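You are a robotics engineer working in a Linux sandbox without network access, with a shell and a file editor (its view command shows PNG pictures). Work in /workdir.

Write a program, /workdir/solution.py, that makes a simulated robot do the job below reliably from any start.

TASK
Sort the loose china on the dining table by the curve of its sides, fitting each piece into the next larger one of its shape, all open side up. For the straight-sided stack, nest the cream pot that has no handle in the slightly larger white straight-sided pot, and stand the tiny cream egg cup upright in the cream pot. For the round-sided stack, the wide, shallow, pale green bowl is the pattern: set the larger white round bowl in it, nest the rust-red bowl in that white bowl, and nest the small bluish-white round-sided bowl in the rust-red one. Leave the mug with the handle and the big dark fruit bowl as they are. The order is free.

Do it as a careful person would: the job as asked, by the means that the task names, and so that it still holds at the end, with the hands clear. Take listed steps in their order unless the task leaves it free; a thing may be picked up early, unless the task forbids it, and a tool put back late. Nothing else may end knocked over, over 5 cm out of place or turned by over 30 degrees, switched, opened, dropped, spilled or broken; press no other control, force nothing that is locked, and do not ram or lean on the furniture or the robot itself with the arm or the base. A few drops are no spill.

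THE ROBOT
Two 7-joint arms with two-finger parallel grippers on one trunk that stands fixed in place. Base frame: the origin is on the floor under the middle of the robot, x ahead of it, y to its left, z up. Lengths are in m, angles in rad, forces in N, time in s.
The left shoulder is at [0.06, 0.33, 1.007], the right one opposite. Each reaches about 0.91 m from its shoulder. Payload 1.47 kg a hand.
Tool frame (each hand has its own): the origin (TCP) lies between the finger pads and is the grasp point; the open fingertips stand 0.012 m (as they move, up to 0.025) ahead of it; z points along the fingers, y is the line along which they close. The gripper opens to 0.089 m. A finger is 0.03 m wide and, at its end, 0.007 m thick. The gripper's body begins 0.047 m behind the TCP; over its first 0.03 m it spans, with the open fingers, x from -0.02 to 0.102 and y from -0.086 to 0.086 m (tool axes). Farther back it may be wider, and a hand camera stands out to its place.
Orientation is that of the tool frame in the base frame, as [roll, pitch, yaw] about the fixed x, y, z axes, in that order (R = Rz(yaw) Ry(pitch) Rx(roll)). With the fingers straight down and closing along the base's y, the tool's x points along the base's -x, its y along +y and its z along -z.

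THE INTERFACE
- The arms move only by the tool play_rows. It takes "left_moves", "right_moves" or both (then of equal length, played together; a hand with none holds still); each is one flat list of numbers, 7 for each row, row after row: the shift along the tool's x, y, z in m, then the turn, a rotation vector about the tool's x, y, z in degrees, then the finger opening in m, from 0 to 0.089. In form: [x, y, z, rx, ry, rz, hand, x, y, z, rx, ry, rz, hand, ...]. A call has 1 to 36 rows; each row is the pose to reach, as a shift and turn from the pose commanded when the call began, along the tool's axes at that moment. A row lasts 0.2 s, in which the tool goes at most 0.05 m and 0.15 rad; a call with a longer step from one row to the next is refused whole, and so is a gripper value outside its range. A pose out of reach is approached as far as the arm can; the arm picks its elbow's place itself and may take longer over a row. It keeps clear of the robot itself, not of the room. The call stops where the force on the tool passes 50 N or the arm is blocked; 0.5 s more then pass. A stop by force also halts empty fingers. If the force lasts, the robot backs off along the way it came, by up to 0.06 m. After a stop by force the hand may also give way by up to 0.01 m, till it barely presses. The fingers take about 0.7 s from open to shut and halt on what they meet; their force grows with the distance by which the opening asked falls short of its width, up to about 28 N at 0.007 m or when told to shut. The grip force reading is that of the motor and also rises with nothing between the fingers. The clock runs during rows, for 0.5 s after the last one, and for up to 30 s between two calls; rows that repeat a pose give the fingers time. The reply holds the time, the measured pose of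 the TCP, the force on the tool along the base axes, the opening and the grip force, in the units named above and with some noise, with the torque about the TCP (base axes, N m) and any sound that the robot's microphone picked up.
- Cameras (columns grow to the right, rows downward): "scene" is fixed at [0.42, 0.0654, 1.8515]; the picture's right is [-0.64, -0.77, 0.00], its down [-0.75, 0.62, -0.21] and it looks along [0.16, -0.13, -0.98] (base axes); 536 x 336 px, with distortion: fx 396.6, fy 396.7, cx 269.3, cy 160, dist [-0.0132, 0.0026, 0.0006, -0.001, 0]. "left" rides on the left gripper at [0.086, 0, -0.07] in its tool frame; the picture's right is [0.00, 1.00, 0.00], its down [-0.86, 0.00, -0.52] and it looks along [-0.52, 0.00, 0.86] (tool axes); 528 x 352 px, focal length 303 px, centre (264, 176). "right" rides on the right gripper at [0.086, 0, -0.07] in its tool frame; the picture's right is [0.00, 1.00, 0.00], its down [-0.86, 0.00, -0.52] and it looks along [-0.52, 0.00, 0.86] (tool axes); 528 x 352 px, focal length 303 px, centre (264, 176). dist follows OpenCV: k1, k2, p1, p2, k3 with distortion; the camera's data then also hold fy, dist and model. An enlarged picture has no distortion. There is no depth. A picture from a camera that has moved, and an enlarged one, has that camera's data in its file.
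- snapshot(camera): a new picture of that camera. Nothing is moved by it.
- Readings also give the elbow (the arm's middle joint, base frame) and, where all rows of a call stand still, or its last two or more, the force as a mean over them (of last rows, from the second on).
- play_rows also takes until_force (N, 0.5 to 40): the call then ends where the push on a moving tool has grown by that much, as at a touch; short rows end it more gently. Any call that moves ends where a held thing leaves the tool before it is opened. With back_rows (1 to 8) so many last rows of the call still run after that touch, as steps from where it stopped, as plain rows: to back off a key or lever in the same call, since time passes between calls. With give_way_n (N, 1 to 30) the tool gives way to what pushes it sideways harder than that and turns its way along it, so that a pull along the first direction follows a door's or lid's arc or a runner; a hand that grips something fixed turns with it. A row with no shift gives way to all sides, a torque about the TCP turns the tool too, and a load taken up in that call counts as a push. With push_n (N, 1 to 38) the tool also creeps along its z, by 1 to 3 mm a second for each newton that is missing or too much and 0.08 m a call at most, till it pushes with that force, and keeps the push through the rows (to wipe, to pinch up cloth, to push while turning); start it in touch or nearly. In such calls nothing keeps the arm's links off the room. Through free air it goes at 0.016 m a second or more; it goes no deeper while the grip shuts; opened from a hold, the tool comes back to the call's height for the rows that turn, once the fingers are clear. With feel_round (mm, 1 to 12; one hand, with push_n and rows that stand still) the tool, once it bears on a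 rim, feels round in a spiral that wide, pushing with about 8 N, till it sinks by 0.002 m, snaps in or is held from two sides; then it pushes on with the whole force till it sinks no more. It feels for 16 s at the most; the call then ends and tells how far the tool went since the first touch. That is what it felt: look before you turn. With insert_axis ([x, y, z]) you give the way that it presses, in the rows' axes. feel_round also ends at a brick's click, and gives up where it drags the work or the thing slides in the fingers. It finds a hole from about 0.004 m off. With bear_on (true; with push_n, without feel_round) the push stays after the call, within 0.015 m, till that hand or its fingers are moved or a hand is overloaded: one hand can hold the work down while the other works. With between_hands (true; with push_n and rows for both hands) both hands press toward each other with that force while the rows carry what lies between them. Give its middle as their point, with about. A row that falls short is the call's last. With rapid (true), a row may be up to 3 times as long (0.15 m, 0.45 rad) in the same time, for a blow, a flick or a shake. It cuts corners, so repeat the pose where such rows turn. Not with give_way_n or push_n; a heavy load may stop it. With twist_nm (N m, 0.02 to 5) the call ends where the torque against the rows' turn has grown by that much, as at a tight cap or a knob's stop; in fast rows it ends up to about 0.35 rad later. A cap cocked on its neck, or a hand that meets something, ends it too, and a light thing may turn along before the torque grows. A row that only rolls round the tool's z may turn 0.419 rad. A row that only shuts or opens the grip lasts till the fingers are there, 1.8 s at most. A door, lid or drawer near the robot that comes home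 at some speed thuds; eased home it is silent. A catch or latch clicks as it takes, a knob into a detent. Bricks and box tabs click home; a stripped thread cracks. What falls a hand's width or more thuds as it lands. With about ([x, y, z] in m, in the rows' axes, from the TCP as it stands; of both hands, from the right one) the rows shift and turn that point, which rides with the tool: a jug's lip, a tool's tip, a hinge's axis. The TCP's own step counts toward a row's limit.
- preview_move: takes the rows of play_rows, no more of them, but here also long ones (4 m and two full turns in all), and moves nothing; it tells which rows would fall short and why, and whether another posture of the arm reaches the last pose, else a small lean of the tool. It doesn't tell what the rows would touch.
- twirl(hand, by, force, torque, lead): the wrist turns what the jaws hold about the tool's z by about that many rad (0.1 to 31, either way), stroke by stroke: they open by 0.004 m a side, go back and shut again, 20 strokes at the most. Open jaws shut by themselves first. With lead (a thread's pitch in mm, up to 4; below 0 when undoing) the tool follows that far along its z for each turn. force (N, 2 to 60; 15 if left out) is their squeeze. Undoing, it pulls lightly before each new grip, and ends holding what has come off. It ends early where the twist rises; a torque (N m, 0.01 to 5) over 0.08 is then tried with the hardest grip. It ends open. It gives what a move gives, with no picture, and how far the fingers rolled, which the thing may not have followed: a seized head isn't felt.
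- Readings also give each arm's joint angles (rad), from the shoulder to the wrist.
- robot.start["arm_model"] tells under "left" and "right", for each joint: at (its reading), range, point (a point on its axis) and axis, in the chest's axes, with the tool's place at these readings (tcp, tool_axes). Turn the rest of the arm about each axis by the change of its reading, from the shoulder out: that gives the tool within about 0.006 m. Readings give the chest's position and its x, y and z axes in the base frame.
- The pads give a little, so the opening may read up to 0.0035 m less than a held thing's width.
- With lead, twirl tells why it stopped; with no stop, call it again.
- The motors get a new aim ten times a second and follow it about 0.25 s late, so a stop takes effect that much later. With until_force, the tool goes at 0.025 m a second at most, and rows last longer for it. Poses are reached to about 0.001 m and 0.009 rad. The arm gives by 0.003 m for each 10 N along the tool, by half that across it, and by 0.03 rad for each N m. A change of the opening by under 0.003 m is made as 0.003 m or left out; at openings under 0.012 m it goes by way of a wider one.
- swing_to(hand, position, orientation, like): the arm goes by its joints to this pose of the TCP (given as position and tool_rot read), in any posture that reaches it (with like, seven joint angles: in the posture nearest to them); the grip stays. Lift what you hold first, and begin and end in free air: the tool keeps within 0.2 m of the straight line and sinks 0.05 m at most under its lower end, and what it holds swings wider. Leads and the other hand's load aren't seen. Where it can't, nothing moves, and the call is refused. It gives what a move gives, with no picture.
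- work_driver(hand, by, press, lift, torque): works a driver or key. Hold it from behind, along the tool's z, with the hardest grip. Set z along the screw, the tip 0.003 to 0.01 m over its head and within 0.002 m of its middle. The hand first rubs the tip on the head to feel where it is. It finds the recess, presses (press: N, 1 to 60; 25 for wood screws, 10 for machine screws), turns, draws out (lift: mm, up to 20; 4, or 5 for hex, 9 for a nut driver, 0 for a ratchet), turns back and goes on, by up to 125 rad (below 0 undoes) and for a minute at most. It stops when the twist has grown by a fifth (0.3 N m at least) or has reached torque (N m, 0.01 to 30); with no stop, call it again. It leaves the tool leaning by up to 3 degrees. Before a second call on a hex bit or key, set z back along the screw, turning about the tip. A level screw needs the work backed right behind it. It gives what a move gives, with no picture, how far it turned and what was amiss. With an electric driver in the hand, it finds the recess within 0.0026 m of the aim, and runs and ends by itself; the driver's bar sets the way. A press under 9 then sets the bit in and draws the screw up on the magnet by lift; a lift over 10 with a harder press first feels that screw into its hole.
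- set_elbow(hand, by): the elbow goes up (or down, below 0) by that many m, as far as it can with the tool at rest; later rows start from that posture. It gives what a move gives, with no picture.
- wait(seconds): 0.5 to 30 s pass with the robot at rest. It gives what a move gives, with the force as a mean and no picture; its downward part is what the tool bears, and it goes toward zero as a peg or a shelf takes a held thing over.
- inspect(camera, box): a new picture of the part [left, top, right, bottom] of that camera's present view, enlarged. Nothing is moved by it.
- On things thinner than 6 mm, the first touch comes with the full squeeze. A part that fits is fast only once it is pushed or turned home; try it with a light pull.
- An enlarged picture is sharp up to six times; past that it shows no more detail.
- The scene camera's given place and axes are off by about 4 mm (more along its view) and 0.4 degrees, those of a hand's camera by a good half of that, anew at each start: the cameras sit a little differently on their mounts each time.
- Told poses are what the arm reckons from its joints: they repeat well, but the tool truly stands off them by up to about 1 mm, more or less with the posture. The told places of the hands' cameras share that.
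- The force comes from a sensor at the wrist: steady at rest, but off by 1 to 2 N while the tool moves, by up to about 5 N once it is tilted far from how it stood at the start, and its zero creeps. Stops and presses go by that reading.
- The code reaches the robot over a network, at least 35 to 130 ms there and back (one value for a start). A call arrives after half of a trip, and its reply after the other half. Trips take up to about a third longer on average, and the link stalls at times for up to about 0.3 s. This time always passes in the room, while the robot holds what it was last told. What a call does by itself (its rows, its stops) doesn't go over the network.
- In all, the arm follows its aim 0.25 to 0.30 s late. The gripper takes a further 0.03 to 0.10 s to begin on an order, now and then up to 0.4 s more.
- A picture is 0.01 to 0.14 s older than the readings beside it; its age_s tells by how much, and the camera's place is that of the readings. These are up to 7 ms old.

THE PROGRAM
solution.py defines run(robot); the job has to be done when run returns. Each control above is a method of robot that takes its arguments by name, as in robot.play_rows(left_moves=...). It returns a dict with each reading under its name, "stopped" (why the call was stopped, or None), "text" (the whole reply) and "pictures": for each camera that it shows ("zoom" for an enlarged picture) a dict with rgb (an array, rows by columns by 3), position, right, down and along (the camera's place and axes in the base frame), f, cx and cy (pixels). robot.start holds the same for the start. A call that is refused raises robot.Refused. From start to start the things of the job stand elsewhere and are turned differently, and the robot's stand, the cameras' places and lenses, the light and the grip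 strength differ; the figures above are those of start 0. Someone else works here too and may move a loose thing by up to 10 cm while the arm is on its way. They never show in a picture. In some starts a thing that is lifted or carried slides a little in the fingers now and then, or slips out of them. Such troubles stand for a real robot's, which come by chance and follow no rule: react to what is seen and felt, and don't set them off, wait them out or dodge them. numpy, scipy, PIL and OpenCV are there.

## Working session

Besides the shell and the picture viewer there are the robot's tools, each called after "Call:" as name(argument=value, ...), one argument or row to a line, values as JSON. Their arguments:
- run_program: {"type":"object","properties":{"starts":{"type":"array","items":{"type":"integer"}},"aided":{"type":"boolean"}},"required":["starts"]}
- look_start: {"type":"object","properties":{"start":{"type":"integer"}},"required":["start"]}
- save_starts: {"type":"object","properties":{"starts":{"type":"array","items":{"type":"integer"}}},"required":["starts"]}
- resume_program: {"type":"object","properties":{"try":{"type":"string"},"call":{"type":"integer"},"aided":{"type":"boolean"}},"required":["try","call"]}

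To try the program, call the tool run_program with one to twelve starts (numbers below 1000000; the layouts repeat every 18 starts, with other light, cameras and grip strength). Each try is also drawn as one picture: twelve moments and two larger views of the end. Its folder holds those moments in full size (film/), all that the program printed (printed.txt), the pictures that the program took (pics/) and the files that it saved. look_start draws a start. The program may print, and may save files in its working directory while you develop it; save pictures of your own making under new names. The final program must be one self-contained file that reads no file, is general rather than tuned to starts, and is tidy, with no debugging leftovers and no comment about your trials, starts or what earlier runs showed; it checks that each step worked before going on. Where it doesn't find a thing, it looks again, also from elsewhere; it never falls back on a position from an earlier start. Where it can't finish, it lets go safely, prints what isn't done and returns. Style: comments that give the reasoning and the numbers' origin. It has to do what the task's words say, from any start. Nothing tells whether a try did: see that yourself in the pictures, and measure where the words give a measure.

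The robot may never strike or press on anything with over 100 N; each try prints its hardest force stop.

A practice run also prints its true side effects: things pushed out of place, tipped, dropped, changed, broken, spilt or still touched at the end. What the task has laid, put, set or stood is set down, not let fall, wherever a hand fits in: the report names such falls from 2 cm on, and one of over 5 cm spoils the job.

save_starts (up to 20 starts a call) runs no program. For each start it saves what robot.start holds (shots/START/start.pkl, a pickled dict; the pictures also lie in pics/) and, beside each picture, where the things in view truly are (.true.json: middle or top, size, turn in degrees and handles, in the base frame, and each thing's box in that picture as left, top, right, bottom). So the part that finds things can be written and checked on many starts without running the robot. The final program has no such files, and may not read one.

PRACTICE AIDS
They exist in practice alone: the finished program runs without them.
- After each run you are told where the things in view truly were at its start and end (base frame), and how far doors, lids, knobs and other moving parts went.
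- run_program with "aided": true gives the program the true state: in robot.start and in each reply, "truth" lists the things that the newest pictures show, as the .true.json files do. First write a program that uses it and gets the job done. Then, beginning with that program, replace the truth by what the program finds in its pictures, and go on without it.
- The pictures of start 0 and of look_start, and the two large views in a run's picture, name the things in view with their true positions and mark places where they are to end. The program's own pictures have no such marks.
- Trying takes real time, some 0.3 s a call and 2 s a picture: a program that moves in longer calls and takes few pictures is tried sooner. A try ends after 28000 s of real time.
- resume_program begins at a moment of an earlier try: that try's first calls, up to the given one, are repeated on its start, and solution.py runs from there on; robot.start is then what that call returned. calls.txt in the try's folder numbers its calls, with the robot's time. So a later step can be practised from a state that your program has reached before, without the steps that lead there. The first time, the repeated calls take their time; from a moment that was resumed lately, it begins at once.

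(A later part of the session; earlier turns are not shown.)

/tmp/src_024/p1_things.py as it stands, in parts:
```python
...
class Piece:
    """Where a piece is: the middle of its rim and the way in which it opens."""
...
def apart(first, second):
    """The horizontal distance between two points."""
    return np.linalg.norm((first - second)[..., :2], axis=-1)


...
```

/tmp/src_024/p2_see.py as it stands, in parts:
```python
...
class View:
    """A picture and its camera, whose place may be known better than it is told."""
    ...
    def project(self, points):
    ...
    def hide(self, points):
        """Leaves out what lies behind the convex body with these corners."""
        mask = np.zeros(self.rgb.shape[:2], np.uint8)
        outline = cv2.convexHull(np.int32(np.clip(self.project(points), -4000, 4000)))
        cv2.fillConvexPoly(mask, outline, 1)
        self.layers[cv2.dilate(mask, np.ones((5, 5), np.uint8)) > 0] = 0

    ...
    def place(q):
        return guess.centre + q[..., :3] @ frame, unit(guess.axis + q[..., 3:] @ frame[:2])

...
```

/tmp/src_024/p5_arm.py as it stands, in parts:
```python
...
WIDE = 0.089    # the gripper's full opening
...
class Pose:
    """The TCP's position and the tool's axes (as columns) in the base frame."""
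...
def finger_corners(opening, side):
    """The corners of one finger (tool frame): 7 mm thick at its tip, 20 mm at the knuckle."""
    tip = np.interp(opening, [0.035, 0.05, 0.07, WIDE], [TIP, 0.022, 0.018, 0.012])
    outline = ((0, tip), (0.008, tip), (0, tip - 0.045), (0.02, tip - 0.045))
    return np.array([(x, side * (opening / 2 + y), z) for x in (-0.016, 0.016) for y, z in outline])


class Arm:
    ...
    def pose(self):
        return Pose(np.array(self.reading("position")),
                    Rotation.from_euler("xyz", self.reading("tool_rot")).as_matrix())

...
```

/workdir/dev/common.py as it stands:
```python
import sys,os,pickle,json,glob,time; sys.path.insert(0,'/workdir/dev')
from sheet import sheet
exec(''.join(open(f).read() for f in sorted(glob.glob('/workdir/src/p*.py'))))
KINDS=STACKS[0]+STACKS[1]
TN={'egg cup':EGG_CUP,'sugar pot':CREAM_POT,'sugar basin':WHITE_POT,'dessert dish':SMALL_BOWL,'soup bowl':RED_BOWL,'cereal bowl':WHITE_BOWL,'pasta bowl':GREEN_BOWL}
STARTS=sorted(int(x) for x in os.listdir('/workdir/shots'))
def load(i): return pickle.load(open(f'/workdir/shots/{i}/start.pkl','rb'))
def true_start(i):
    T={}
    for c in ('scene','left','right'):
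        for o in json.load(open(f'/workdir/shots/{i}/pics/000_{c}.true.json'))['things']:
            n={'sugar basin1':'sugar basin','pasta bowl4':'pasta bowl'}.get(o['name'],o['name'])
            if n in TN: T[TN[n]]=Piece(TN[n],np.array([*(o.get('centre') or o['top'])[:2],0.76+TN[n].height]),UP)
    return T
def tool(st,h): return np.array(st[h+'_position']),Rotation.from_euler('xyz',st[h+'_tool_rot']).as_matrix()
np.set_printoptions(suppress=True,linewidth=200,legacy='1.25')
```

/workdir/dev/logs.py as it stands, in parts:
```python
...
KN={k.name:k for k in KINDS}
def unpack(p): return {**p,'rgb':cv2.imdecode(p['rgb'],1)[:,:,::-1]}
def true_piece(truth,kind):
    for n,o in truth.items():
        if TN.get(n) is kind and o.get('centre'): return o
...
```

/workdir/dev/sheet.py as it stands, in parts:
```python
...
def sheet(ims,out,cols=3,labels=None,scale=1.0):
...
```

Call:
run_program(
  starts=[400,401,402,403,404,405,406,407,408,409,410,411],
  aided=true,
)

```text
start 400: the program ran to its end; ended at 98 s after 81 calls; force stops 0; side effects: none; picture: runs/030_start400/film.png
truly, at the start (base frame, m): sugar pot middle [0.587, 0.036, 0.788], turned -4.0 degrees; sugar basin1 top [0.738, 0.031, 0.765], turned -105.0 degrees; egg cup middle [0.612, 0.176, 0.784], turned 151.0 degrees; counter sugar top [0.587, 0.036, 0.765], turned -4.0 degrees; cereal bowl middle [0.572, -0.111, 0.788], turned -4.0 degrees; pasta bowl4 top [0.81, 0.21, 0.767], turned 90.0 degrees; soup bowl middle [0.578, 0.312, 0.791], turned 99.0 degrees; cereal bowl4 top [0.572, -0.111, 0.767], turned -4.0 degrees; dessert dish middle [0.851, -0.243, 0.783], turned 9.0 degrees; soup bowl3 top [0.578, 0.312, 0.767], turned 99.0 degrees; sugar basin middle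 [0.738, 0.031, 0.79], turned -105.0 degrees; napkin middle [0.679, -0.348, 0.761], its own corners [[0.818, -0.485, 0.761], [0.808, -0.21, 0.762], [0.541, -0.211, 0.766], [0.541, -0.489, 0.761]], 99% lying open
truly, at the end (base frame, m): sugar pot middle [0.736, 0.032, 0.793], turned 83.0 degrees; sugar basin1 top [0.733, 0.035, 0.765], turned -103.0 degrees; egg cup middle [0.671, 0.06, 0.787], turned 136.0 degrees; counter sugar top [0.736, 0.032, 0.77], turned 83.0 degrees; cereal bowl middle [0.572, -0.111, 0.788], turned -4.0 degrees; pasta bowl4 top [0.81, 0.21, 0.767], turned 90.0 degrees; soup bowl middle [0.578, 0.312, 0.791], turned 99.0 degrees; cereal bowl4 top [0.572, -0.111, 0.767], turned -4.0 degrees; dessert dish middle [0.851, -0.243, 0.783], turned 9.0 degrees; soup bowl3 top [0.578, 0.312, 0.767], turned 99.0 degrees; sugar basin middle [0.733, 0.035, 0.79], turned -103.0 degrees; pasta bowl middle [0.81, 0.21, 0.783], turned 90.0 degrees; fruit bowl middle [1.05, 0.1, 0.791], turned 90.0 degrees; orange middle [1.059, 0.086, 0.8]; pepper mill middle [1.01, -0.15, 0.85], turned 90.0 degrees
truly, parts that move: right dining table drawer slides from 0 (shut) to 605 (open) mm: 0 at the start, 0 to 0 on the way, 0 at the end
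3 -1.  -0.5] tilt 0.4 score 0.67 seen 1.00 err [-0.4  0.2 -0.5] true tilt 0
     SURVEYfit #72 rust-red bowl at [0.58  0.311 0.82 ] moved [-0.6  1.3 -1. ] tilt 0.9 score 0.63 seen 1.00 err [ 2.3 -1.  -1.5] true tilt 0
     SURVEYfit #73 small bluish-white bowl at [ 0.85  -0.244  0.806] moved [-1.5 -0.4  0.4] tilt 0.8 score 0.65 seen 1.00 err [-1.  -1.5  0.4] true tilt 0
  PARKED at call 74
   #76 t90.4 play_ l 17r p[0.6415, 0.0863, 0.9374] F[0.4, 0.2, 0.1] q[-0.4, 0.6, 1.0, 1.7, -0.6, 0.9, 1.9] op 0.0888 0.1 
   #79 t96.1 play_ l 24r p[0.636, 0.0766, 0.9419] F[0.0, -0.3, 0.1] q[-0.5, 0.9, 1.3, 1.5, -1.0, 1.3, -0.6] op 0.0888 0.1 
   #80 t97.4 play_ l 3r p[0.6366, 0.0757, 0.9429] F[0.0, -0.4, 0.0] q[-0.6, 0.9, 1.4, 1.6, -1.1, 1.2, -1.0] op 0.0888 0.1 
robot t 97.4 calls 81 cpu 12 real 232

start 401: the program ran to its end; ended at 409 s after 305 calls; force stops 0; side effects: none; picture: runs/030_start401/film.png
truly, at the start (base frame, m): sugar pot middle [0.604, -0.084, 0.788], turned 19.0 degrees; sugar basin1 top [0.743, -0.072, 0.765], turned -167.0 degrees; egg cup middle [0.59, 0.035, 0.784], turned -152.0 degrees; counter sugar top [0.604, -0.084, 0.765], turned 19.0 degrees; cereal bowl middle [0.607, -0.228, 0.788], turned -176.0 degrees; pasta bowl4 top [0.81, 0.11, 0.767], turned 90.0 degrees; soup bowl middle [0.562, 0.186, 0.791], turned 176.0 degrees; cereal bowl4 top [0.607, -0.228, 0.767], turned -176.0 degrees; dessert dish middle [0.799, -0.217, 0.783], turned 160.0 degrees; soup bowl3 top [0.562, 0.186, 0.767], turned 176.0 degrees
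truly, at the end (base frame, m): 
truly, parts that move: right dining table drawer slides from 0 (shut) to 605 (open) mm: 0 at the start, 0 to 0 on the way, 0 at the end
t 0
   #300 t403.3 play_ r 22r p[0.7034, -0.0783, 0.9449] F[0.2, -0.4, 0.3] q[-0.4, 1.0, 1.3, 1.3, -1.1, 1.3, -1.1] op 0.0888 0.2 
     fit #301 egg cup at [ 0.731 -0.065  0.808] moved [-10.1   6.9  -0.3] tilt 0.4 score 0.39 seen 1.00 err [ 191.7 -141.   -50.3] true tilt 1
   preview right hand would fall short: row 5 (row 5: joint 7 at its end (1 is at the shoulder); short by 0.0 m and 1.1 rad; another posture of the arm reaches the last pose)
   #304 t409.0 play_ r 20r p[0.7139, -0.0869, 0.9438] F[0.0, -0.5, 0.4] q[-0.3, 0.9, 1.1, 1.3, -0.9, 1.2, 1.2] op 0.0888 0.1 
     SEARCH #305 egg cup at [ 0.751 -0.088  0.835] moved [ 10.2 -15.6  26.7] tilt 31.1 score 0.47 err [ 205.3 -153.3  -19.9] true tilt 1 cpu 5
Setback: the egg cup is not to be seen.
robot t 409.0 calls 305 cpu 93 real 1067

start 402: the program ran to its end; ended at 157 s after 137 calls; force stops 0; side effects: counter sugar tipped; picture: runs/030_start402/film.png
truly, at the start (base frame, m): sugar pot middle [0.575, -0.054, 0.788], turned 111.0 degrees; sugar basin1 top [0.748, -0.071, 0.765], turned -3.0 degrees; egg cup middle [0.54, 0.054, 0.784], turned 163.0 degrees; counter sugar top [0.575, -0.054, 0.765], turned 111.0 degrees; cereal bowl middle [0.569, -0.207, 0.788], turned -175.0 degrees; pasta bowl4 top [0.81, 0.11, 0.767], turned 90.0 degrees; soup bowl middle [0.596, 0.203, 0.791], turned 165.0 degrees; cereal bowl4 top [0.569, -0.207, 0.767], turned -175.0 degrees; dessert dish middle [0.827, -0.325, 0.784], turned -135.0 degrees; soup bowl3 top [0.596, 0.203, 0.767], turned 165.0 degrees
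truly, at the end (base frame, m): sugar pot middle [0.604, -0.012, 0.796], turned -117.0 degrees; sugar basin1 top [0.754, -0.07, 0.765], turned -1.0 degrees; egg cup middle [0.54, 0.054, 0.784], turned 163.0 degrees; counter sugar top [0.626, -0.017, 0.794], turned -117.0 degrees; cereal bowl middle [0.569, -0.207, 0.788], turned -175.0 degrees; pasta bowl4 top [0.81, 0.11, 0.767], turned 90.0 degrees; soup bowl middle [0.596, 0.203, 0.791], turned 165.0 degrees; cereal bowl4 top [0.569, -0.207, 0.767], turned -175.0 degrees; dessert dish middle [0.827, -0.325, 0.784], turned -135.0 degrees; soup bowl3 top [0.596, 0.203, 0.767], turned 165.0 degrees; sugar basin middle [0.754, -0.07, 0.79], turned -1.0 degrees; pasta bowl middle [0.81, 0.11, 0.783], turned 90.0 degrees; napkin middle [0.697, 0.453, 0.761], its own corners [[0.867, 0.32, 0.762], [0.833, 0.6, 0.764], [0.547, 0.575, 0.761], [0.58, 0.296, 0.761]], 100% lying open
55 seen 1.00 err [0.7 0.5 2.7] true tilt 0
     SURVEYfit #128 white bowl at [ 0.568 -0.207  0.817] moved [-0.5 -0.8  1. ] tilt 0.9 score 0.68 seen 1.00 err [-1.1 -0.3  1. ] true tilt 0
     SURVEYfit #129 rust-red bowl at [0.596 0.205 0.821] moved [-0.4 -0.6  0.4] tilt 0.2 score 0.65 seen 1.00 err [-0.1  1.8 -0.1] true tilt 0
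     SURVEYfit #130 small bluish-white bowl at [ 0.827 -0.327  0.807] moved [ 1.5 -0.7  1.1] tilt 1.0 score 0.68 seen 1.00 err [-0.1 -2.6  0.1] true tilt 1
  PARKED at call 131
   #133 t154.3 play_ r 18r p[0.6174, -0.0076, 0.9589] F[-0.1, 0.1, -0.1] q[-0.1, 0.9, 1.1, 1.1, -0.8, 1.5, 0.4] op 0.0887 0.0 
   #136 t156.5 play_ r 7r p[0.5961, 0.0009, 0.957] F[-0.2, -0.1, -0.2] q[-0.1, 0.9, 1.2, 1.2, -0.9, 1.5, -0.4] op 0.0887 0.1 
robot t 156.5 calls 137 cpu 25 real 405

start 403: the program ran to its end; ended at 126 s after 98 calls; force stops 0; side effects: none; picture: runs/030_start403/film.png
truly, at the start (base frame, m): sugar pot middle [0.536, -0.048, 0.788], turned 92.0 degrees; sugar basin1 top [0.806, -0.127, 0.765], turned 26.0 degrees; egg cup middle [0.674, -0.084, 0.784], turned -73.0 degrees; counter sugar top [0.536, -0.048, 0.765], turned 92.0 degrees; cereal bowl middle [0.63, -0.23, 0.788], turned 90.0 degrees; pasta bowl4 top [0.81, 0.11, 0.767], turned 90.0 degrees; soup bowl middle [0.61, 0.21, 0.791], turned 90.0 degrees; cereal bowl4 top [0.63, -0.23, 0.767], turned 90.0 degrees; dessert dish middle [0.793, -0.297, 0.784], turned -80.0 degrees; soup bowl3 top [0.61, 0.21, 0.767], turned 90.0 degrees
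truly, at the end (base frame, m): sugar pot middle [0.807, -0.127, 0.793], turned 19.0 degrees; sugar basin1 top [0.806, -0.131, 0.765], turned 22.0 degrees; egg cup middle [0.712, -0.038, 0.782], turned 150.0 degrees; counter sugar top [0.807, -0.127, 0.77], turned 19.0 degrees; cereal bowl middle [0.63, -0.23, 0.788], turned 90.0 degrees; pasta bowl4 top [0.81, 0.11, 0.767], turned 90.0 degrees; soup bowl middle [0.61, 0.21, 0.791], turned 90.0 degrees; cereal bowl4 top [0.63, -0.23, 0.767], turned 90.0 degrees; dessert dish middle [0.793, -0.297, 0.784], turned -80.0 degrees; soup bowl3 top [0.61, 0.21, 0.767], turned 90.0 degrees; sugar basin middle [0.806, -0.131, 0.79], turned 22.0 degrees; pasta bowl middle [0.81, 0.11, 0.783], turned 90.0 degrees; pepper mill middle [1.01, -0.25, 0.85], turned 90.0 degrees; fruit bowl middle [1.05, 0.0, 0.791], turned 90.0 degrees; orange middle [1.059, -0.014, 0.8]; salt shaker middle [0.95, -0.33, 0.804], turned 90.0 degrees
9 -1. ] tilt 0.6 score 0.69 seen 1.00 err [ 2.3  1.3 -1. ] true tilt 0
     SURVEYfit #89 rust-red bowl at [0.614 0.211 0.82 ] moved [ 1.4  1.6 -1. ] tilt 0.7 score 0.65 seen 1.00 err [ 4.6  1.6 -1.5] true tilt 0
     SURVEYfit #90 small bluish-white bowl at [ 0.794 -0.296  0.806] moved [ 0.7 -0.1 -0.1] tilt 0.3 score 0.65 seen 1.00 err [ 1.   0.8 -1.1] true tilt 1
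  PARKED at call 91
   #93 t118.6 play_ r 23r p[0.6848, -0.0445, 0.94] F[0.7, 0.3, 0.0] q[-0.3, 1.1, 1.4, 1.3, -1.2, 1.3, -1.0] op 0.0886 0.0 
   #96 t125.0 play_ r 24r p[0.6817, -0.0524, 0.9382] F[0.6, 0.0, -0.4] q[-0.3, 0.9, 1.2, 1.3, -0.8, 1.2, 1.6] op 0.0886 0.0 
   #97 t126.2 play_ r 3r p[0.6809, -0.0544, 0.9375] F[0.6, 0.4, -0.4] q[-0.3, 0.9, 1.1, 1.4, -0.9, 1.1, 2.0] op 0.0886 0.1 
robot t 126.2 calls 98 cpu 22 real 311

start 404: the program ran to its end; ended at 56 s after 49 calls; force stops 0; side effects: counter sugar tipped; picture: runs/030_start404/film.png
truly, at the start (base frame, m): sugar pot middle [0.645, -0.161, 0.788], turned -2.0 degrees; sugar basin1 top [0.825, -0.181, 0.765], turned -108.0 degrees; egg cup middle [0.596, -0.081, 0.784], turned 0.0 degrees; counter sugar top [0.645, -0.161, 0.765], turned -2.0 degrees; cereal bowl middle [0.63, -0.33, 0.788], turned 90.0 degrees; pasta bowl4 top [0.81, 0.01, 0.767], turned 90.0 degrees; soup bowl middle [0.573, 0.069, 0.791], turned -124.0 degrees; cereal bowl4 top [0.63, -0.33, 0.767], turned 90.0 degrees; dessert dish middle [0.801, -0.379, 0.783], turned 180.0 degrees; soup bowl3 top [0.573, 0.069, 0.767], turned -124.0 degrees
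truly, at the end (base frame, m): sugar pot middle [0.762, -0.252, 0.796], turned 1.0 degrees; sugar basin1 top [0.825, -0.181, 0.765], turned -108.0 degrees; egg cup middle [0.596, -0.081, 0.784], turned 0.0 degrees; counter sugar top [0.755, -0.231, 0.794], turned 1.0 degrees; cereal bowl middle [0.63, -0.33, 0.788], turned 90.0 degrees; pasta bowl4 top [0.81, 0.01, 0.767], turned 90.0 degrees; soup bowl middle [0.573, 0.069, 0.791], turned -124.0 degrees; cereal bowl4 top [0.63, -0.33, 0.767], turned 90.0 degrees; dessert dish middle [0.801, -0.379, 0.783], turned 180.0 degrees; soup bowl3 top [0.573, 0.069, 0.767], turned -124.0 degrees; sugar basin middle [0.825, -0.181, 0.79], turned -108.0 degrees; pepper mill middle [1.01, -0.35, 0.85], turned 90.0 degrees; salt shaker middle [0.95, -0.43, 0.804], turned 90.0 degrees; pasta bowl middle [0.81, 0.01, 0.783], turned 90.0 degrees; napkin middle [0.679, -0.548, 0.761], its own corners [[0.818, -0.685, 0.761], [0.808, -0.41, 0.762], [0.541, -0.411, 0.766], [0.541, -0.689, 0.761]], 99% lying open; right dining table drawer middle [0.826, -0.408, 0.644], slid to 0.0 (shut 0.0, open 0.605)
truly, parts that move: right dining table drawer slides from 0 (shut) to 605 (open) mm: 0 at the start, 0 to 0 on the way, 0 at the end
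-2.2 -0.7  0.4] tilt 0.4 score 0.68 seen 1.00 err [0.1 1.8 0.4] true tilt 0
     SURVEYfit #40 rust-red bowl at [0.573 0.072 0.822] moved [-0.4  0.9  0.6] tilt 0.7 score 0.69 seen 1.00 err [-0.3  3.4  0.1] true tilt 0
     SURVEYfit #41 small bluish-white bowl at [ 0.802 -0.377  0.806] moved [ 0.3  0.1 -0.2] tilt 0.0 score 0.65 seen 1.00 err [ 0.5  1.7 -0.2] true tilt 0
  PARKED at call 42
   #44 t49.1 play_ r 20r p[0.7205, -0.2507, 0.9541] F[0.3, -0.3, 0.0] q[-0.7, 1.1, 1.5, 1.4, -1.2, 1.3, -1.0] op 0.0888 0.1 
   #47 t54.9 play_ r 24r p[0.7234, -0.2575, 0.9564] F[0.2, 0.4, 0.4] q[-0.6, 0.9, 1.2, 1.3, -0.9, 1.3, 1.6] op 0.0888 0.1 
   #48 t56.2 play_ r 3r p[0.7241, -0.259, 0.9553] F[0.0, 0.4, 0.3] q[-0.7, 0.8, 1.2, 1.4, -0.9, 1.1, 2.0] op 0.0888 0.0 
robot t 56.2 calls 49 cpu 9 real 135

start 405: the program ran to its end; ended at 89 s after 80 calls; force stops 0; side effects: counter sugar tipped; picture: runs/030_start405/film.png
truly, at the start (base frame, m): sugar pot middle [0.592, -0.082, 0.788], turned -116.0 degrees; sugar basin1 top [0.744, -0.079, 0.765], turned -92.0 degrees; egg cup middle [0.525, 0.019, 0.784], turned 10.0 degrees; counter sugar top [0.592, -0.082, 0.765], turned -116.0 degrees; cereal bowl middle [0.63, -0.23, 0.788], turned 90.0 degrees; pasta bowl4 top [0.81, 0.11, 0.767], turned 90.0 degrees; soup bowl middle [0.566, 0.189, 0.791], turned 2.0 degrees; cereal bowl4 top [0.63, -0.23, 0.767], turned 90.0 degrees; dessert dish middle [0.817, -0.255, 0.783], turned -37.0 degrees; soup bowl3 top [0.566, 0.189, 0.767], turned 2.0 degrees
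truly, at the end (base frame, m): sugar pot middle [0.659, -0.063, 0.802], turned -86.0 degrees; sugar basin1 top [0.746, -0.079, 0.765], turned -93.0 degrees; egg cup middle [0.525, 0.019, 0.784], turned 10.0 degrees; counter sugar top [0.676, -0.064, 0.787], turned -86.0 degrees; cereal bowl middle [0.63, -0.231, 0.788], turned 90.0 degrees; pasta bowl4 top [0.81, 0.11, 0.767], turned 90.0 degrees; soup bowl middle [0.566, 0.189, 0.791], turned 2.0 degrees; cereal bowl4 top [0.63, -0.231, 0.767], turned 90.0 degrees; dessert dish middle [0.817, -0.255, 0.783], turned -37.0 degrees; soup bowl3 top [0.566, 0.189, 0.767], turned 2.0 degrees; sugar basin middle [0.746, -0.079, 0.79], turned -93.0 degrees; pasta bowl middle [0.81, 0.11, 0.783], turned 90.0 degrees; napkin middle [0.679, -0.448, 0.761], its own corners [[0.818, -0.585, 0.761], [0.808, -0.31, 0.762], [0.541, -0.311, 0.766], [0.541, -0.589, 0.761]], 99% lying open; napkin middle [0.697, 0.452, 0.761], its own corners [[0.867, 0.32, 0.762], [0.833, 0.6, 0.764], [0.547, 0.574, 0.761], [0.58, 0.296, 0.761]], 100% lying open; pepper mill middle [1.01, -0.25, 0.85], turned 90.0 degrees; right dining table drawer middle [0.825, -0.308, 0.644], slid to 0.0 (shut 0.0, open 0.605)
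truly, parts that move: right dining table drawer slides from 0 (shut) to 605 (open) mm: 0 at the start, 0 to 0 on the way, 0 at the end
-0.5  1.9] tilt 0.9 score 0.66 seen 1.00 err [-1.4  0.7  1.9] true tilt 0
     SURVEYfit #71 rust-red bowl at [0.564 0.192 0.823] moved [-0.8 -0.8  2.2] tilt 0.6 score 0.68 seen 1.00 err [-2.4  3.6  1.7] true tilt 0
     SURVEYfit #72 small bluish-white bowl at [ 0.817 -0.254  0.808] moved [-0.4 -0.4  2. ] tilt 0.6 score 0.67 seen 1.00 err [-0.   0.4  2. ] true tilt 0
  PARKED at call 73
   #75 t81.9 play_ r 23r p[0.627, -0.0732, 0.9548] F[0.2, 0.9, 0.3] q[-0.6, 1.0, 1.5, 1.6, -1.1, 1.3, -0.9] op 0.0888 0.1 
   #78 t87.5 play_ r 24r p[0.6271, -0.0803, 0.9631] F[0.2, 0.0, -0.3] q[-0.5, 0.7, 1.2, 1.6, -0.6, 1.1, 1.6] op 0.0888 0.0 
   #79 t88.8 play_ r 3r p[0.6269, -0.0799, 0.9651] F[0.2, 0.3, -0.2] q[-0.5, 0.6, 1.1, 1.7, -0.7, 1.0, 2.0] op 0.0888 0.0 
robot t 88.8 calls 80 cpu 12 real 226

start 406: the program ran to its end; ended at 115 s after 78 calls; force stops 0; side effects: none; picture: runs/030_start406/film.png
truly, at the start (base frame, m): sugar pot middle [0.578, -0.012, 0.788], turned -23.0 degrees; sugar basin1 top [0.812, -0.059, 0.765], turned 45.0 degrees; egg cup middle [0.576, 0.123, 0.784], turned 180.0 degrees; counter sugar top [0.578, -0.012, 0.765], turned -23.0 degrees; cereal bowl middle [0.555, -0.18, 0.788], turned 90.0 degrees; pasta bowl4 top [0.81, 0.16, 0.767], turned 90.0 degrees; soup bowl middle [0.596, 0.24, 0.791], turned 94.0 degrees; cereal bowl4 top [0.555, -0.18, 0.767], turned 90.0 degrees; dessert dish middle [0.795, -0.21, 0.783], turned 16.0 degrees; soup bowl3 top [0.596, 0.24, 0.767], turned 94.0 degrees
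truly, at the end (base frame, m): sugar pot middle [0.812, -0.061, 0.793], turned -103.0 degrees; sugar basin1 top [0.811, -0.065, 0.765], turned 45.0 degrees; egg cup middle [0.794, 0.042, 0.782], turned 61.0 degrees; counter sugar top [0.812, -0.061, 0.77], turned -103.0 degrees; cereal bowl middle [0.555, -0.18, 0.788], turned 90.0 degrees; pasta bowl4 top [0.81, 0.16, 0.767], turned 90.0 degrees; soup bowl middle [0.596, 0.24, 0.791], turned 94.0 degrees; cereal bowl4 top [0.555, -0.18, 0.767], turned 90.0 degrees; dessert dish middle [0.795, -0.21, 0.783], turned 16.0 degrees; soup bowl3 top [0.596, 0.24, 0.767], turned 94.0 degrees; pasta bowl middle [0.81, 0.16, 0.783], turned 90.0 degrees; sugar basin middle [0.811, -0.065, 0.79], turned 45.0 degrees; fruit bowl middle [1.05, 0.05, 0.791], turned 90.0 degrees; pepper mill middle [1.01, -0.2, 0.85], turned 90.0 degrees; salt shaker middle [0.95, -0.28, 0.804], turned 90.0 degrees; right dining table drawer middle [0.825, -0.258, 0.644], slid to 0.0 (shut 0.0, open 0.605)
truly, parts that move: right dining table drawer slides from 0 (shut) to 605 (open) mm: 0 at the start, 0 to 0 on the way, 0 at the end
score 0.61 seen 1.00 err [0.8 0.2 1.1] true tilt 0
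     SURVEYfit #69 white bowl at [ 0.556 -0.18   0.817] moved [-0.  -1.3  0.9] tilt 0.5 score 0.66 seen 1.00 err [ 1.  -0.7  0.9] true tilt 0
     SURVEYfit #70 rust-red bowl at [0.595 0.24  0.822] moved [ 1.  -0.8  0.6] tilt 0.2 score 0.66 seen 1.00 err [-0.5  0.5  0.1] true tilt 0
     SURVEYfit #71 small bluish-white bowl at [ 0.796 -0.21   0.806] moved [-1.3 -0.7  0.1] tilt 0.1 score 0.67 seen 1.00 err [ 1.  -0.3  0.1] true tilt 0
  PARKED at call 72
   #74 t110.7 play_ l 19r p[0.7352, 0.0664, 0.9252] F[-0.9, -0.2, 0.5] q[-0.4, 1.0, 1.2, 1.5, -1.3, 0.9, -0.1] op 0.0887 0.1 
   #77 t114.3 play_ l 14r p[0.7456, 0.0624, 0.9253] F[-0.9, 0.2, 0.7] q[-0.3, 1.0, 1.1, 1.4, -1.1, 0.8, 1.3] op 0.0887 0.1 
robot t 114.3 calls 78 cpu 27 real 270

start 407: the program ran to its end; ended at 146 s after 114 calls; force stops 0; side effects: none; picture: runs/030_start407/film.png
truly, at the start (base frame, m): sugar pot middle [0.647, 0.037, 0.788], turned -173.0 degrees; sugar basin1 top [0.781, -0.007, 0.765], turned -155.0 degrees; egg cup middle [0.542, 0.145, 0.784], turned 148.0 degrees; counter sugar top [0.647, 0.037, 0.765], turned -173.0 degrees; cereal bowl middle [0.63, -0.13, 0.788], turned 90.0 degrees; pasta bowl4 top [0.81, 0.21, 0.767], turned 90.0 degrees; soup bowl middle [0.61, 0.31, 0.791], turned 90.0 degrees; cereal bowl4 top [0.63, -0.13, 0.767], turned 90.0 degrees; dessert dish middle [0.79, -0.14, 0.783], turned 88.0 degrees; soup bowl3 top [0.61, 0.31, 0.767], turned 90.0 degrees
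truly, at the end (base frame, m): sugar pot middle [0.782, -0.009, 0.793], turned -180.0 degrees; sugar basin1 top [0.781, -0.013, 0.765], turned -155.0 degrees; egg cup middle [0.718, 0.091, 0.782], turned -3.0 degrees; counter sugar top [0.782, -0.009, 0.77], turned -180.0 degrees; cereal bowl middle [0.63, -0.13, 0.788], turned 90.0 degrees; pasta bowl4 top [0.81, 0.21, 0.767], turned 90.0 degrees; soup bowl middle [0.61, 0.31, 0.791], turned 90.0 degrees; cereal bowl4 top [0.63, -0.13, 0.767], turned 90.0 degrees; dessert dish middle [0.79, -0.14, 0.783], turned 88.0 degrees; soup bowl3 top [0.61, 0.31, 0.767], turned 90.0 degrees; sugar basin middle [0.781, -0.013, 0.79], turned -155.0 degrees; pasta bowl middle [0.81, 0.21, 0.783], turned 90.0 degrees; fruit bowl middle [1.05, 0.1, 0.791], turned 90.0 degrees; orange middle [1.059, 0.086, 0.8]; pepper mill middle [1.01, -0.15, 0.85], turned 90.0 degrees; salt shaker middle [0.95, -0.23, 0.804], turned 90.0 degrees
truly, parts that move: right dining table drawer slides from 0 (shut) to 605 (open) mm: 0 at the start, 0 to 0 on the way, 0 at the end
] true tilt 0
     SURVEYfit #105 rust-red bowl at [0.609 0.311 0.822] moved [-0.1  0.4  0.5] tilt 0.6 score 0.62 seen 1.00 err [-1.   1.6  0. ] true tilt 0
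     SURVEYfit #106 small bluish-white bowl at [ 0.792 -0.139  0.807] moved [ 1.9 -0.   1.1] tilt 0.8 score 0.67 seen 1.00 err [1.8 0.5 1.1] true tilt 0
  PARKED at call 107
   #109 t140.3 play_ l 17r p[0.6844, 0.1138, 0.943] F[0.1, 0.6, -0.2] q[-0.4, 0.7, 1.0, 1.5, -0.7, 1.0, 2.0] op 0.0888 0.1 
   preview left hand would fall short: row 5 (row 5: joint 7 at its end (1 is at the shoulder); short by 0.001 m and 1.047 rad; another posture of the arm reaches the last pose)
   #113 t145.6 play_ l 20r p[0.6941, 0.0933, 0.9434] F[-0.1, 0.4, 0.0] q[-0.4, 0.9, 1.3, 1.4, -1.0, 1.2, -0.3] op 0.0888 0.0 
robot t 145.6 calls 114 cpu 20 real 356

start 408: the program ran to its end; ended at 194 s after 164 calls; force stops 0; side effects: none; picture: runs/030_start408/film.png
truly, at the start (base frame, m): sugar pot middle [0.611, -0.113, 0.788], turned 107.0 degrees; sugar basin1 top [0.794, -0.13, 0.765], turned -2.0 degrees; egg cup middle [0.706, -0.024, 0.784], turned 139.0 degrees; counter sugar top [0.611, -0.113, 0.765], turned 107.0 degrees; cereal bowl middle [0.68, -0.28, 0.788], turned 90.0 degrees; pasta bowl4 top [0.86, 0.06, 0.767], turned 90.0 degrees; soup bowl middle [0.617, 0.106, 0.791], turned -168.0 degrees; cereal bowl4 top [0.68, -0.28, 0.767], turned 90.0 degrees; dessert dish middle [0.886, -0.345, 0.783], turned -97.0 degrees; soup bowl3 top [0.617, 0.106, 0.767], turned -168.0 degrees
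truly, at the end (base frame, m): sugar pot middle [0.793, -0.132, 0.793], turned 39.0 degrees; sugar basin1 top [0.791, -0.136, 0.765], turned -1.0 degrees; egg cup middle [0.683, -0.101, 0.782], turned 146.0 degrees; counter sugar top [0.793, -0.132, 0.77], turned 39.0 degrees; cereal bowl middle [0.68, -0.28, 0.788], turned 90.0 degrees; pasta bowl4 top [0.86, 0.061, 0.767], turned 90.0 degrees; soup bowl middle [0.617, 0.106, 0.791], turned -168.0 degrees; cereal bowl4 top [0.68, -0.28, 0.767], turned 90.0 degrees; dessert dish middle [0.886, -0.345, 0.783], turned -97.0 degrees; soup bowl3 top [0.617, 0.106, 0.767], turned -168.0 degrees; sugar basin middle [0.791, -0.136, 0.79], turned -1.0 degrees; pasta bowl middle [0.86, 0.061, 0.783], turned 90.0 degrees; napkin middle [0.729, -0.498, 0.761], its own corners [[0.868, -0.635, 0.761], [0.858, -0.36, 0.762], [0.591, -0.361, 0.766], [0.591, -0.639, 0.761]], 99% lying open; right dining table drawer middle [0.876, -0.358, 0.644], slid to 0.0 (shut 0.0, open 0.605)
truly, parts that move: right dining table drawer slides from 0 (shut) to 605 (open) mm: 0 at the start, 0 to 0 on the way, 0 at the end; left dining table drawer slides from 0 (shut) to 605 (open) mm: 0 at the start, 0 to 0 on the way, 0 at the end
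1.0 score 0.69 seen 1.00 err [ 0.6  2.  -0.7] true tilt 0
     SURVEYfit #155 rust-red bowl at [0.62  0.107 0.82 ] moved [-0.5 -0.4 -1. ] tilt 1.3 score 0.67 seen 1.00 err [ 3.6  1.  -1.5] true tilt 0
     SURVEYfit #156 small bluish-white bowl at [ 0.884 -0.344  0.804] moved [-0.1 -0.8 -2. ] tilt 0.9 score 0.63 seen 1.00 err [-1.6  1.  -2. ] true tilt 0
  PARKED at call 157
   #159 t186.3 play_ r 22r p[0.6488, -0.1099, 0.9399] F[-0.1, -0.4, 0.1] q[-0.6, 1.0, 1.5, 1.6, -1.2, 1.3, -0.9] op 0.0889 0.0 
   #162 t192.7 play_ r 24r p[0.6463, -0.1117, 0.9374] F[-0.1, -0.4, 0.0] q[-0.5, 0.8, 1.2, 1.6, -0.7, 1.1, 1.6] op 0.0889 0.1 
   #163 t193.9 play_ r 3r p[0.6463, -0.1133, 0.9382] F[-0.3, -0.6, 0.1] q[-0.5, 0.7, 1.1, 1.7, -0.7, 1.0, 2.0] op 0.0889 0.0 
robot t 193.9 calls 164 cpu 33 real 495

start 409: the program ran to its end; ended at 156 s after 129 calls; force stops 0; side effects: none; picture: runs/030_start409/film.png
truly, at the start (base frame, m): sugar pot middle [0.55, -0.083, 0.788], turned 53.0 degrees; sugar basin1 top [0.775, -0.169, 0.765], turned 179.0 degrees; egg cup middle [0.554, 0.044, 0.784], turned -6.0 degrees; counter sugar top [0.55, -0.083, 0.765], turned 53.0 degrees; cereal bowl middle [0.63, -0.23, 0.788], turned 90.0 degrees; pasta bowl4 top [0.81, 0.11, 0.767], turned 90.0 degrees; soup bowl middle [0.581, 0.207, 0.791], turned -173.0 degrees; cereal bowl4 top [0.63, -0.23, 0.767], turned 90.0 degrees; dessert dish middle [0.837, -0.315, 0.783], turned -50.0 degrees; soup bowl3 top [0.581, 0.207, 0.767], turned -173.0 degrees
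truly, at the end (base frame, m): sugar pot middle [0.773, -0.17, 0.793], turned 167.0 degrees; sugar basin1 top [0.769, -0.171, 0.765], turned 178.0 degrees; egg cup middle [0.683, -0.015, 0.782], turned -166.0 degrees; counter sugar top [0.773, -0.17, 0.77], turned 167.0 degrees; cereal bowl middle [0.63, -0.23, 0.788], turned 90.0 degrees; pasta bowl4 top [0.81, 0.11, 0.767], turned 90.0 degrees; soup bowl middle [0.581, 0.207, 0.791], turned -173.0 degrees; cereal bowl4 top [0.63, -0.23, 0.767], turned 90.0 degrees; dessert dish middle [0.837, -0.315, 0.783], turned -50.0 degrees; soup bowl3 top [0.581, 0.207, 0.767], turned -173.0 degrees; sugar basin middle [0.769, -0.171, 0.79], turned 178.0 degrees; pasta bowl middle [0.81, 0.11, 0.783], turned 90.0 degrees; fruit bowl middle [1.05, 0.0, 0.791], turned 90.0 degrees; pepper mill middle [1.01, -0.25, 0.85], turned 90.0 degrees; napkin middle [0.697, 0.453, 0.761], its own corners [[0.867, 0.32, 0.762], [0.833, 0.6, 0.764], [0.547, 0.575, 0.761], [0.58, 0.296, 0.761]], 100% lying open; salt shaker middle [0.95, -0.33, 0.804], turned 90.0 degrees
rue tilt 0
     SURVEYfit #120 rust-red bowl at [0.58  0.208 0.821] moved [-0.1 -0.6 -0.2] tilt 0.7 score 0.71 seen 1.00 err [-0.9  1.  -0.7] true tilt 0
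     SURVEYfit #121 small bluish-white bowl at [ 0.838 -0.314  0.807] moved [ 0.7 -1.3  0.6] tilt 0.4 score 0.69 seen 1.00 err [0.8 0.9 0.6] true tilt 0
  PARKED at call 122
   #124 t151.2 play_ r 23r p[0.647, -0.0274, 0.9353] F[-0.3, -0.1, -0.2] q[-0.4, 1.0, 1.4, 1.5, -1.1, 1.2, -1.0] op 0.0887 0.0 
   preview right hand would fall short: row 5 (row 5: joint 7 at its end (1 is at the shoulder); short by 0.0 m and 1.012 rad; another posture of the arm reaches the last pose)
   #128 t156.3 play_ r 20r p[0.6545, -0.0375, 0.9323] F[-0.1, 0.0, 0.1] q[-0.3, 0.8, 1.1, 1.5, -0.9, 1.1, 1.3] op 0.0887 0.0 
robot t 156.3 calls 129 cpu 19 real 384

start 410: the program ran to its end; ended at 146 s after 113 calls; force stops 0; side effects: none; picture: runs/030_start410/film.png
truly, at the start (base frame, m): sugar pot middle [0.632, -0.05, 0.788], turned 53.0 degrees; sugar basin1 top [0.807, -0.163, 0.765], turned 40.0 degrees; egg cup middle [0.526, -0.024, 0.784], turned -63.0 degrees; counter sugar top [0.632, -0.05, 0.765], turned 53.0 degrees; cereal bowl middle [0.63, -0.28, 0.788], turned 90.0 degrees; pasta bowl4 top [0.81, 0.06, 0.767], turned 90.0 degrees; soup bowl middle [0.594, 0.148, 0.791], turned -49.0 degrees; cereal bowl4 top [0.63, -0.28, 0.767], turned 90.0 degrees; dessert dish middle [0.8, -0.305, 0.783], turned -97.0 degrees; soup bowl3 top [0.594, 0.148, 0.767], turned -49.0 degrees
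truly, at the end (base frame, m): sugar pot middle [0.812, -0.168, 0.793], turned 22.0 degrees; sugar basin1 top [0.81, -0.172, 0.765], turned 41.0 degrees; egg cup middle [0.779, -0.061, 0.782], turned -8.0 degrees; counter sugar top [0.812, -0.168, 0.77], turned 22.0 degrees; cereal bowl middle [0.63, -0.28, 0.788], turned 90.0 degrees; pasta bowl4 top [0.81, 0.061, 0.767], turned 90.0 degrees; soup bowl middle [0.594, 0.148, 0.791], turned -49.0 degrees; cereal bowl4 top [0.63, -0.28, 0.767], turned 90.0 degrees; dessert dish middle [0.8, -0.305, 0.783], turned -97.0 degrees; soup bowl3 top [0.594, 0.148, 0.767], turned -49.0 degrees; sugar basin middle [0.81, -0.172, 0.79], turned 41.0 degrees; pasta bowl middle [0.81, 0.061, 0.783], turned 90.0 degrees; fruit bowl middle [1.05, -0.05, 0.791], turned 90.0 degrees; orange middle [1.059, -0.064, 0.8]; pepper mill middle [1.01, -0.3, 0.85], turned 90.0 degrees; salt shaker middle [0.95, -0.38, 0.804], turned 90.0 degrees
truly, parts that move: right dining table drawer slides from 0 (shut) to 605 (open) mm: 0 at the start, 0 to 0 on the way, 0 at the end; left dining table drawer slides from 0 (shut) to 605 (open) mm: 0 at the start, 0 to 0 on the way, 0 at the end
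0.63 seen 1.00 err [1.6 0.5 1.5] true tilt 0
     SURVEYfit #104 white bowl at [ 0.63  -0.281  0.817] moved [-0.2  0.3  1.4] tilt 0.7 score 0.71 seen 1.00 err [-0.1 -0.9  1.4] true tilt 0
     SURVEYfit #105 rust-red bowl at [0.594 0.15  0.823] moved [ 0.8 -0.7  1.5] tilt 0.5 score 0.68 seen 1.00 err [-0.1  1.8  1. ] true tilt 0
     SURVEYfit #106 small bluish-white bowl at [ 0.801 -0.306  0.807] moved [0.1 0.2 1.2] tilt 1.0 score 0.70 seen 1.00 err [ 1.  -1.4  1.2] true tilt 0
  PARKED at call 107
   #109 t141.8 play_ r 18r p[0.7222, -0.078, 0.9261] F[1.2, -0.8, -1.3] q[-0.4, 0.8, 1.0, 1.6, -1.0, 0.7, 1.4] op 0.0888 0.1 
   #112 t145.4 play_ r 14r p[0.7267, -0.0767, 0.9289] F[1.1, -0.8, -1.1] q[-0.5, 0.9, 1.2, 1.5, -1.2, 0.8, -0.1] op 0.0888 0.1 
robot t 145.4 calls 113 cpu 27 real 367

start 411: the program ran to its end; ended at 104 s after 78 calls; force stops 0; side effects: none; picture: runs/030_start411/film.png
truly, at the start (base frame, m): sugar pot middle [0.573, 0.015, 0.788], turned -113.0 degrees; sugar basin1 top [0.797, 0.006, 0.765], turned 140.0 degrees; egg cup middle [0.583, 0.131, 0.784], turned -76.0 degrees; counter sugar top [0.573, 0.015, 0.765], turned -113.0 degrees; cereal bowl middle [0.63, -0.13, 0.788], turned 90.0 degrees; pasta bowl4 top [0.81, 0.21, 0.767], turned 90.0 degrees; soup bowl middle [0.606, 0.26, 0.791], turned -80.0 degrees; cereal bowl4 top [0.63, -0.13, 0.767], turned 90.0 degrees; dessert dish middle [0.841, -0.209, 0.783], turned 57.0 degrees; soup bowl3 top [0.606, 0.26, 0.767], turned -80.0 degrees
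truly, at the end (base frame, m): sugar pot middle [0.796, 0.005, 0.793], turned 165.0 degrees; sugar basin1 top [0.792, 0.003, 0.765], turned 140.0 degrees; egg cup middle [0.774, 0.078, 0.782], turned -67.0 degrees; counter sugar top [0.796, 0.005, 0.77], turned 165.0 degrees; cereal bowl middle [0.63, -0.13, 0.788], turned 90.0 degrees; pasta bowl4 top [0.81, 0.21, 0.767], turned 90.0 degrees; soup bowl middle [0.606, 0.26, 0.791], turned -80.0 degrees; cereal bowl4 top [0.63, -0.13, 0.767], turned 90.0 degrees; dessert dish middle [0.841, -0.209, 0.783], turned 57.0 degrees; soup bowl3 top [0.606, 0.26, 0.767], turned -80.0 degrees; sugar basin middle [0.792, 0.003, 0.79], turned 140.0 degrees; pasta bowl middle [0.81, 0.21, 0.783], turned 90.0 degrees; fruit bowl middle [1.05, 0.1, 0.791], turned 90.0 degrees; orange middle [1.059, 0.086, 0.8]; pepper mill middle [1.01, -0.15, 0.85], turned 90.0 degrees; salt shaker middle [0.95, -0.23, 0.804], turned 90.0 degrees
truly, parts that move: right dining table drawer slides from 0 (shut) to 605 (open) mm: 0 at the start, 0 to 0 on the way, 0 at the end; left dining table drawer slides from 0 (shut) to 605 (open) mm: 0 at the start, 0 to 0 on the way, 0 at the end
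rr [-0.3 -2.   1.7] true tilt 0
     SURVEYfit #69 rust-red bowl at [0.603 0.26  0.822] moved [ 1.2 -1.6  1.2] tilt 0.1 score 0.68 seen 1.00 err [-3.2  0.2  0.7] true tilt 0
     SURVEYfit #70 small bluish-white bowl at [ 0.842 -0.21   0.808] moved [-0.4  0.4  1.8] tilt 1.0 score 0.68 seen 1.00 err [ 1.5 -1.1  1.8] true tilt 0
  PARKED at call 71
   #73 t98.7 play_ l 18r p[0.7401, 0.1043, 0.9345] F[-0.4, 0.0, 0.0] q[-0.2, 0.9, 0.9, 1.2, -0.8, 1.1, 1.9] op 0.0888 0.1 
   preview left hand would fall short: row 2, 3, 5 (row 2: the arm is stretched; short by 0.003 m and 0.105 rad; another posture of the arm reaches the last pose)
   #77 t103.7 play_ l 20r p[0.7286, 0.0841, 0.9396] F[-0.6, 0.2, 0.2] q[-0.3, 1.0, 1.2, 1.2, -1.0, 1.2, -0.4] op 0.0888 0.1 
robot t 103.7 calls 78 cpu 23 real 253
```

```bash
cd /workdir && cp /tmp/solution_024.py solution.py; grep -E "  DROP |PARKED" runs/030_*/printed.txt | sed 's/runs.030_start//; s/.printed.txt//'; grep -A12 "DROP " runs/030_start401/printed.txt | grep -v SURVEY | cut -c1-170 | tail -8
```

```text
400:  DROP egg cup at 0.008 -> off host 0.071 z 0.787 tilt 11
400:  PARKED at call 74
401:  DROP egg cup at 0.005 -> off host 0.250 z 0.834 tilt 1
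402:  DROP cream pot at 0.044 -> off host 0.107 z 0.788 tilt 0
402:  DROP cream pot at 0.015 -> off host 0.090 z 0.788 tilt 0
402:  DROP cream pot at 0.067 -> off host 0.159 z 0.796 tilt 84
402:  PARKED at call 131
403:  DROP egg cup at 0.036 -> off host 0.132 z 0.782 tilt 87
403:  PARKED at call 91
404:  DROP cream pot at 0.058 -> off host 0.097 z 0.796 tilt 85
404:  PARKED at call 42
405:  DROP cream pot at 0.088 -> off host 0.121 z 0.788 tilt 0
405:  DROP cream pot at 0.039 -> off host 0.085 z 0.802 tilt 48
405:  PARKED at call 73
406:  DROP egg cup at 0.066 -> off host 0.104 z 0.782 tilt 87
406:  PARKED at call 72
407:  DROP egg cup at 0.062 -> off host 0.068 z 0.784 tilt 0
407:  DROP egg cup at 0.076 -> off host 0.119 z 0.782 tilt 87
407:  PARKED at call 107
408:  DROP egg cup at 0.019 -> off host 0.080 z 0.784 tilt 0
408:  DROP egg cup at 0.074 -> off host 0.096 z 0.784 tilt 0
408:  DROP egg cup at 0.061 -> off host 0.114 z 0.782 tilt 87
408:  PARKED at call 157
409:  DROP egg cup at 0.080 -> off host 0.101 z 0.784 tilt 0
409:  DROP egg cup at 0.073 -> off host 0.179 z 0.782 tilt 87
409:  PARKED at call 122
410:  DROP egg cup at 0.011 -> off host 0.065 z 0.787 tilt 8
410:  DROP egg cup at 0.022 -> off host 0.109 z 0.782 tilt 87
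410:  PARKED at call 107
411:  DROP egg cup at 0.068 -> off host 0.076 z 0.782 tilt 86
411:  PARKED at call 71
  DROP egg cup at 0.005 -> off host 0.250 z 0.834 tilt 1
   #86 t107.5 play_ r 1r p[0.7245, -0.0626, 0.9026] F[0.0, 0.0, 0.2] q[-0.1, 1.1, 1.1, 0.9, -1.0, 1.4, -0.2] op 0.024 0.0 | [0.539, 0.076, 0.834] tilt 1 z [0.81, 0.859] 
   #87 t110.6 swing r 0r p[0.3799, -0.5804, 1.03] F[0.1, -0.2, 0.2] q[-2.3, 0.9, 2.1, 2.1, -0.7, 1.6, 0.6] op 0.024 0.0 | [0.539, 0.076, 0.834] tilt 1 z [0.81, 0.859] 
   #95 t117.9 play_ r 22r p[0.7052, -0.0777, 0.9423] F[0.0, -0.4, 0.3] q[-0.4, 1.1, 1.4, 1.3, -1.2, 1.3, -1.1] op 0.0888 0.0 
     fit #96 egg cup at [ 0.734 -0.063  0.808] moved [-7.2  9.1 -0.5] tilt 0.5 score 0.39 seen 1.00 err [ 194.5 -138.9  -50.5] true tilt 1
   preview right hand would fall short: row 5 (row 5: joint 7 at its end (1 is at the shoulder); short by 0.001 m and 1.1 rad; another posture of the arm reaches the last
   #99 t123.0 play_ r 20r p[0.7131, -0.0888, 0.9453] F[-0.1, 0.2, 0.0] q[-0.3, 1.0, 1.2, 1.3, -1.0, 1.2, 1.2] op 0.0888 0.0 
     SEARCH #100 egg cup at [ 0.751 -0.088  0.835] moved [ 10.4 -16.3  26.8] tilt 31.4 score 0.47 err [ 205.9 -153.6  -19.7] true tilt 1 cpu 5
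```

```bash
cd /workdir/dev && cat > falls.py <<'E'
from logs import *
def states(pattern):
    out=[]
    for run in sorted(glob.glob('/workdir/runs/'+pattern)):
        if not os.path.exists(run+'/log.pkl'): continue
        L=pickle.load(open(run+'/log.pkl','rb')); s=None; scene=None
        for i,l in enumerate(L):
            if l['call']=='snapshot' and l['args']['camera']=='scene': scene=l['rep']['pictures']['scene']
            if l['call']=='state':
                k=KN[l['kind']]
                s=dict(run=run,kind=k,last=Piece(k,*l['last']),true=true_piece(l['truth'],k),scene=View(unpack(scene),l['scene_origin']),
                       zoom=View(unpack(L[i+1]['rep']['pictures']['zoom']),l['scene_origin']),views=[],
                       others=[Piece(KN[n],*q) for n,q in l['pieces'].items() if KN[n] is not k]); out.append(s)
            if l['call']=='view' and s:
                v=View(unpack(L[i-1]['rep']['pictures'][l['cam']]),l['origin']); pose=Pose(*l['pose'])
                for side in(1,-1): v.hide(pose.place(finger_corners(WIDE,side)))
                s['views'].append(v)
    return out
def crop(v,p,half=0.075,size=220):
    c=v.project(np.array(p)); h=half*v.focal[0]/np.linalg.norm(np.array(p)-v.origin); sc=size/(2*h)
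    M=np.array([[sc,0,size/2-sc*c[0]],[0,sc,size/2-sc*c[1]]]); return cv2.warpAffine(np.uint8(v.rgb[:,:,::-1]),M,(size,size),flags=cv2.INTER_CUBIC),M
if __name__=='__main__':
    ims=[];lab=[]
    for s in states('030_*'):
        for v in [s['zoom']]+s['views']: ims.append(crop(v,s['true']['centre'])[0]); lab.append(f"{s['run'][-3:]} {s['true']['tilt']}")
        print(s['run'][-3:],s['kind'].name,s['true']['tilt'],'from last',round(apart(s['last'].centre,np.array(s['true']['centre'])),3))
    sheet(ims,'sheet.png',6,lab)
E
python3 falls.py
```

```text
400 egg cup 11 from last 0.005
402 cream pot 85 from last 0.131
403 egg cup 87 from last 0.12
404 cream pot 85 from last 0.082
405 cream pot 48 from last 0.058
406 egg cup 87 from last 0.079
407 egg cup 87 from last 0.072
408 egg cup 87 from last 0.097
409 egg cup 87 from last 0.141
410 egg cup 87 from last 0.11
411 egg cup 86 from last 0.056
```

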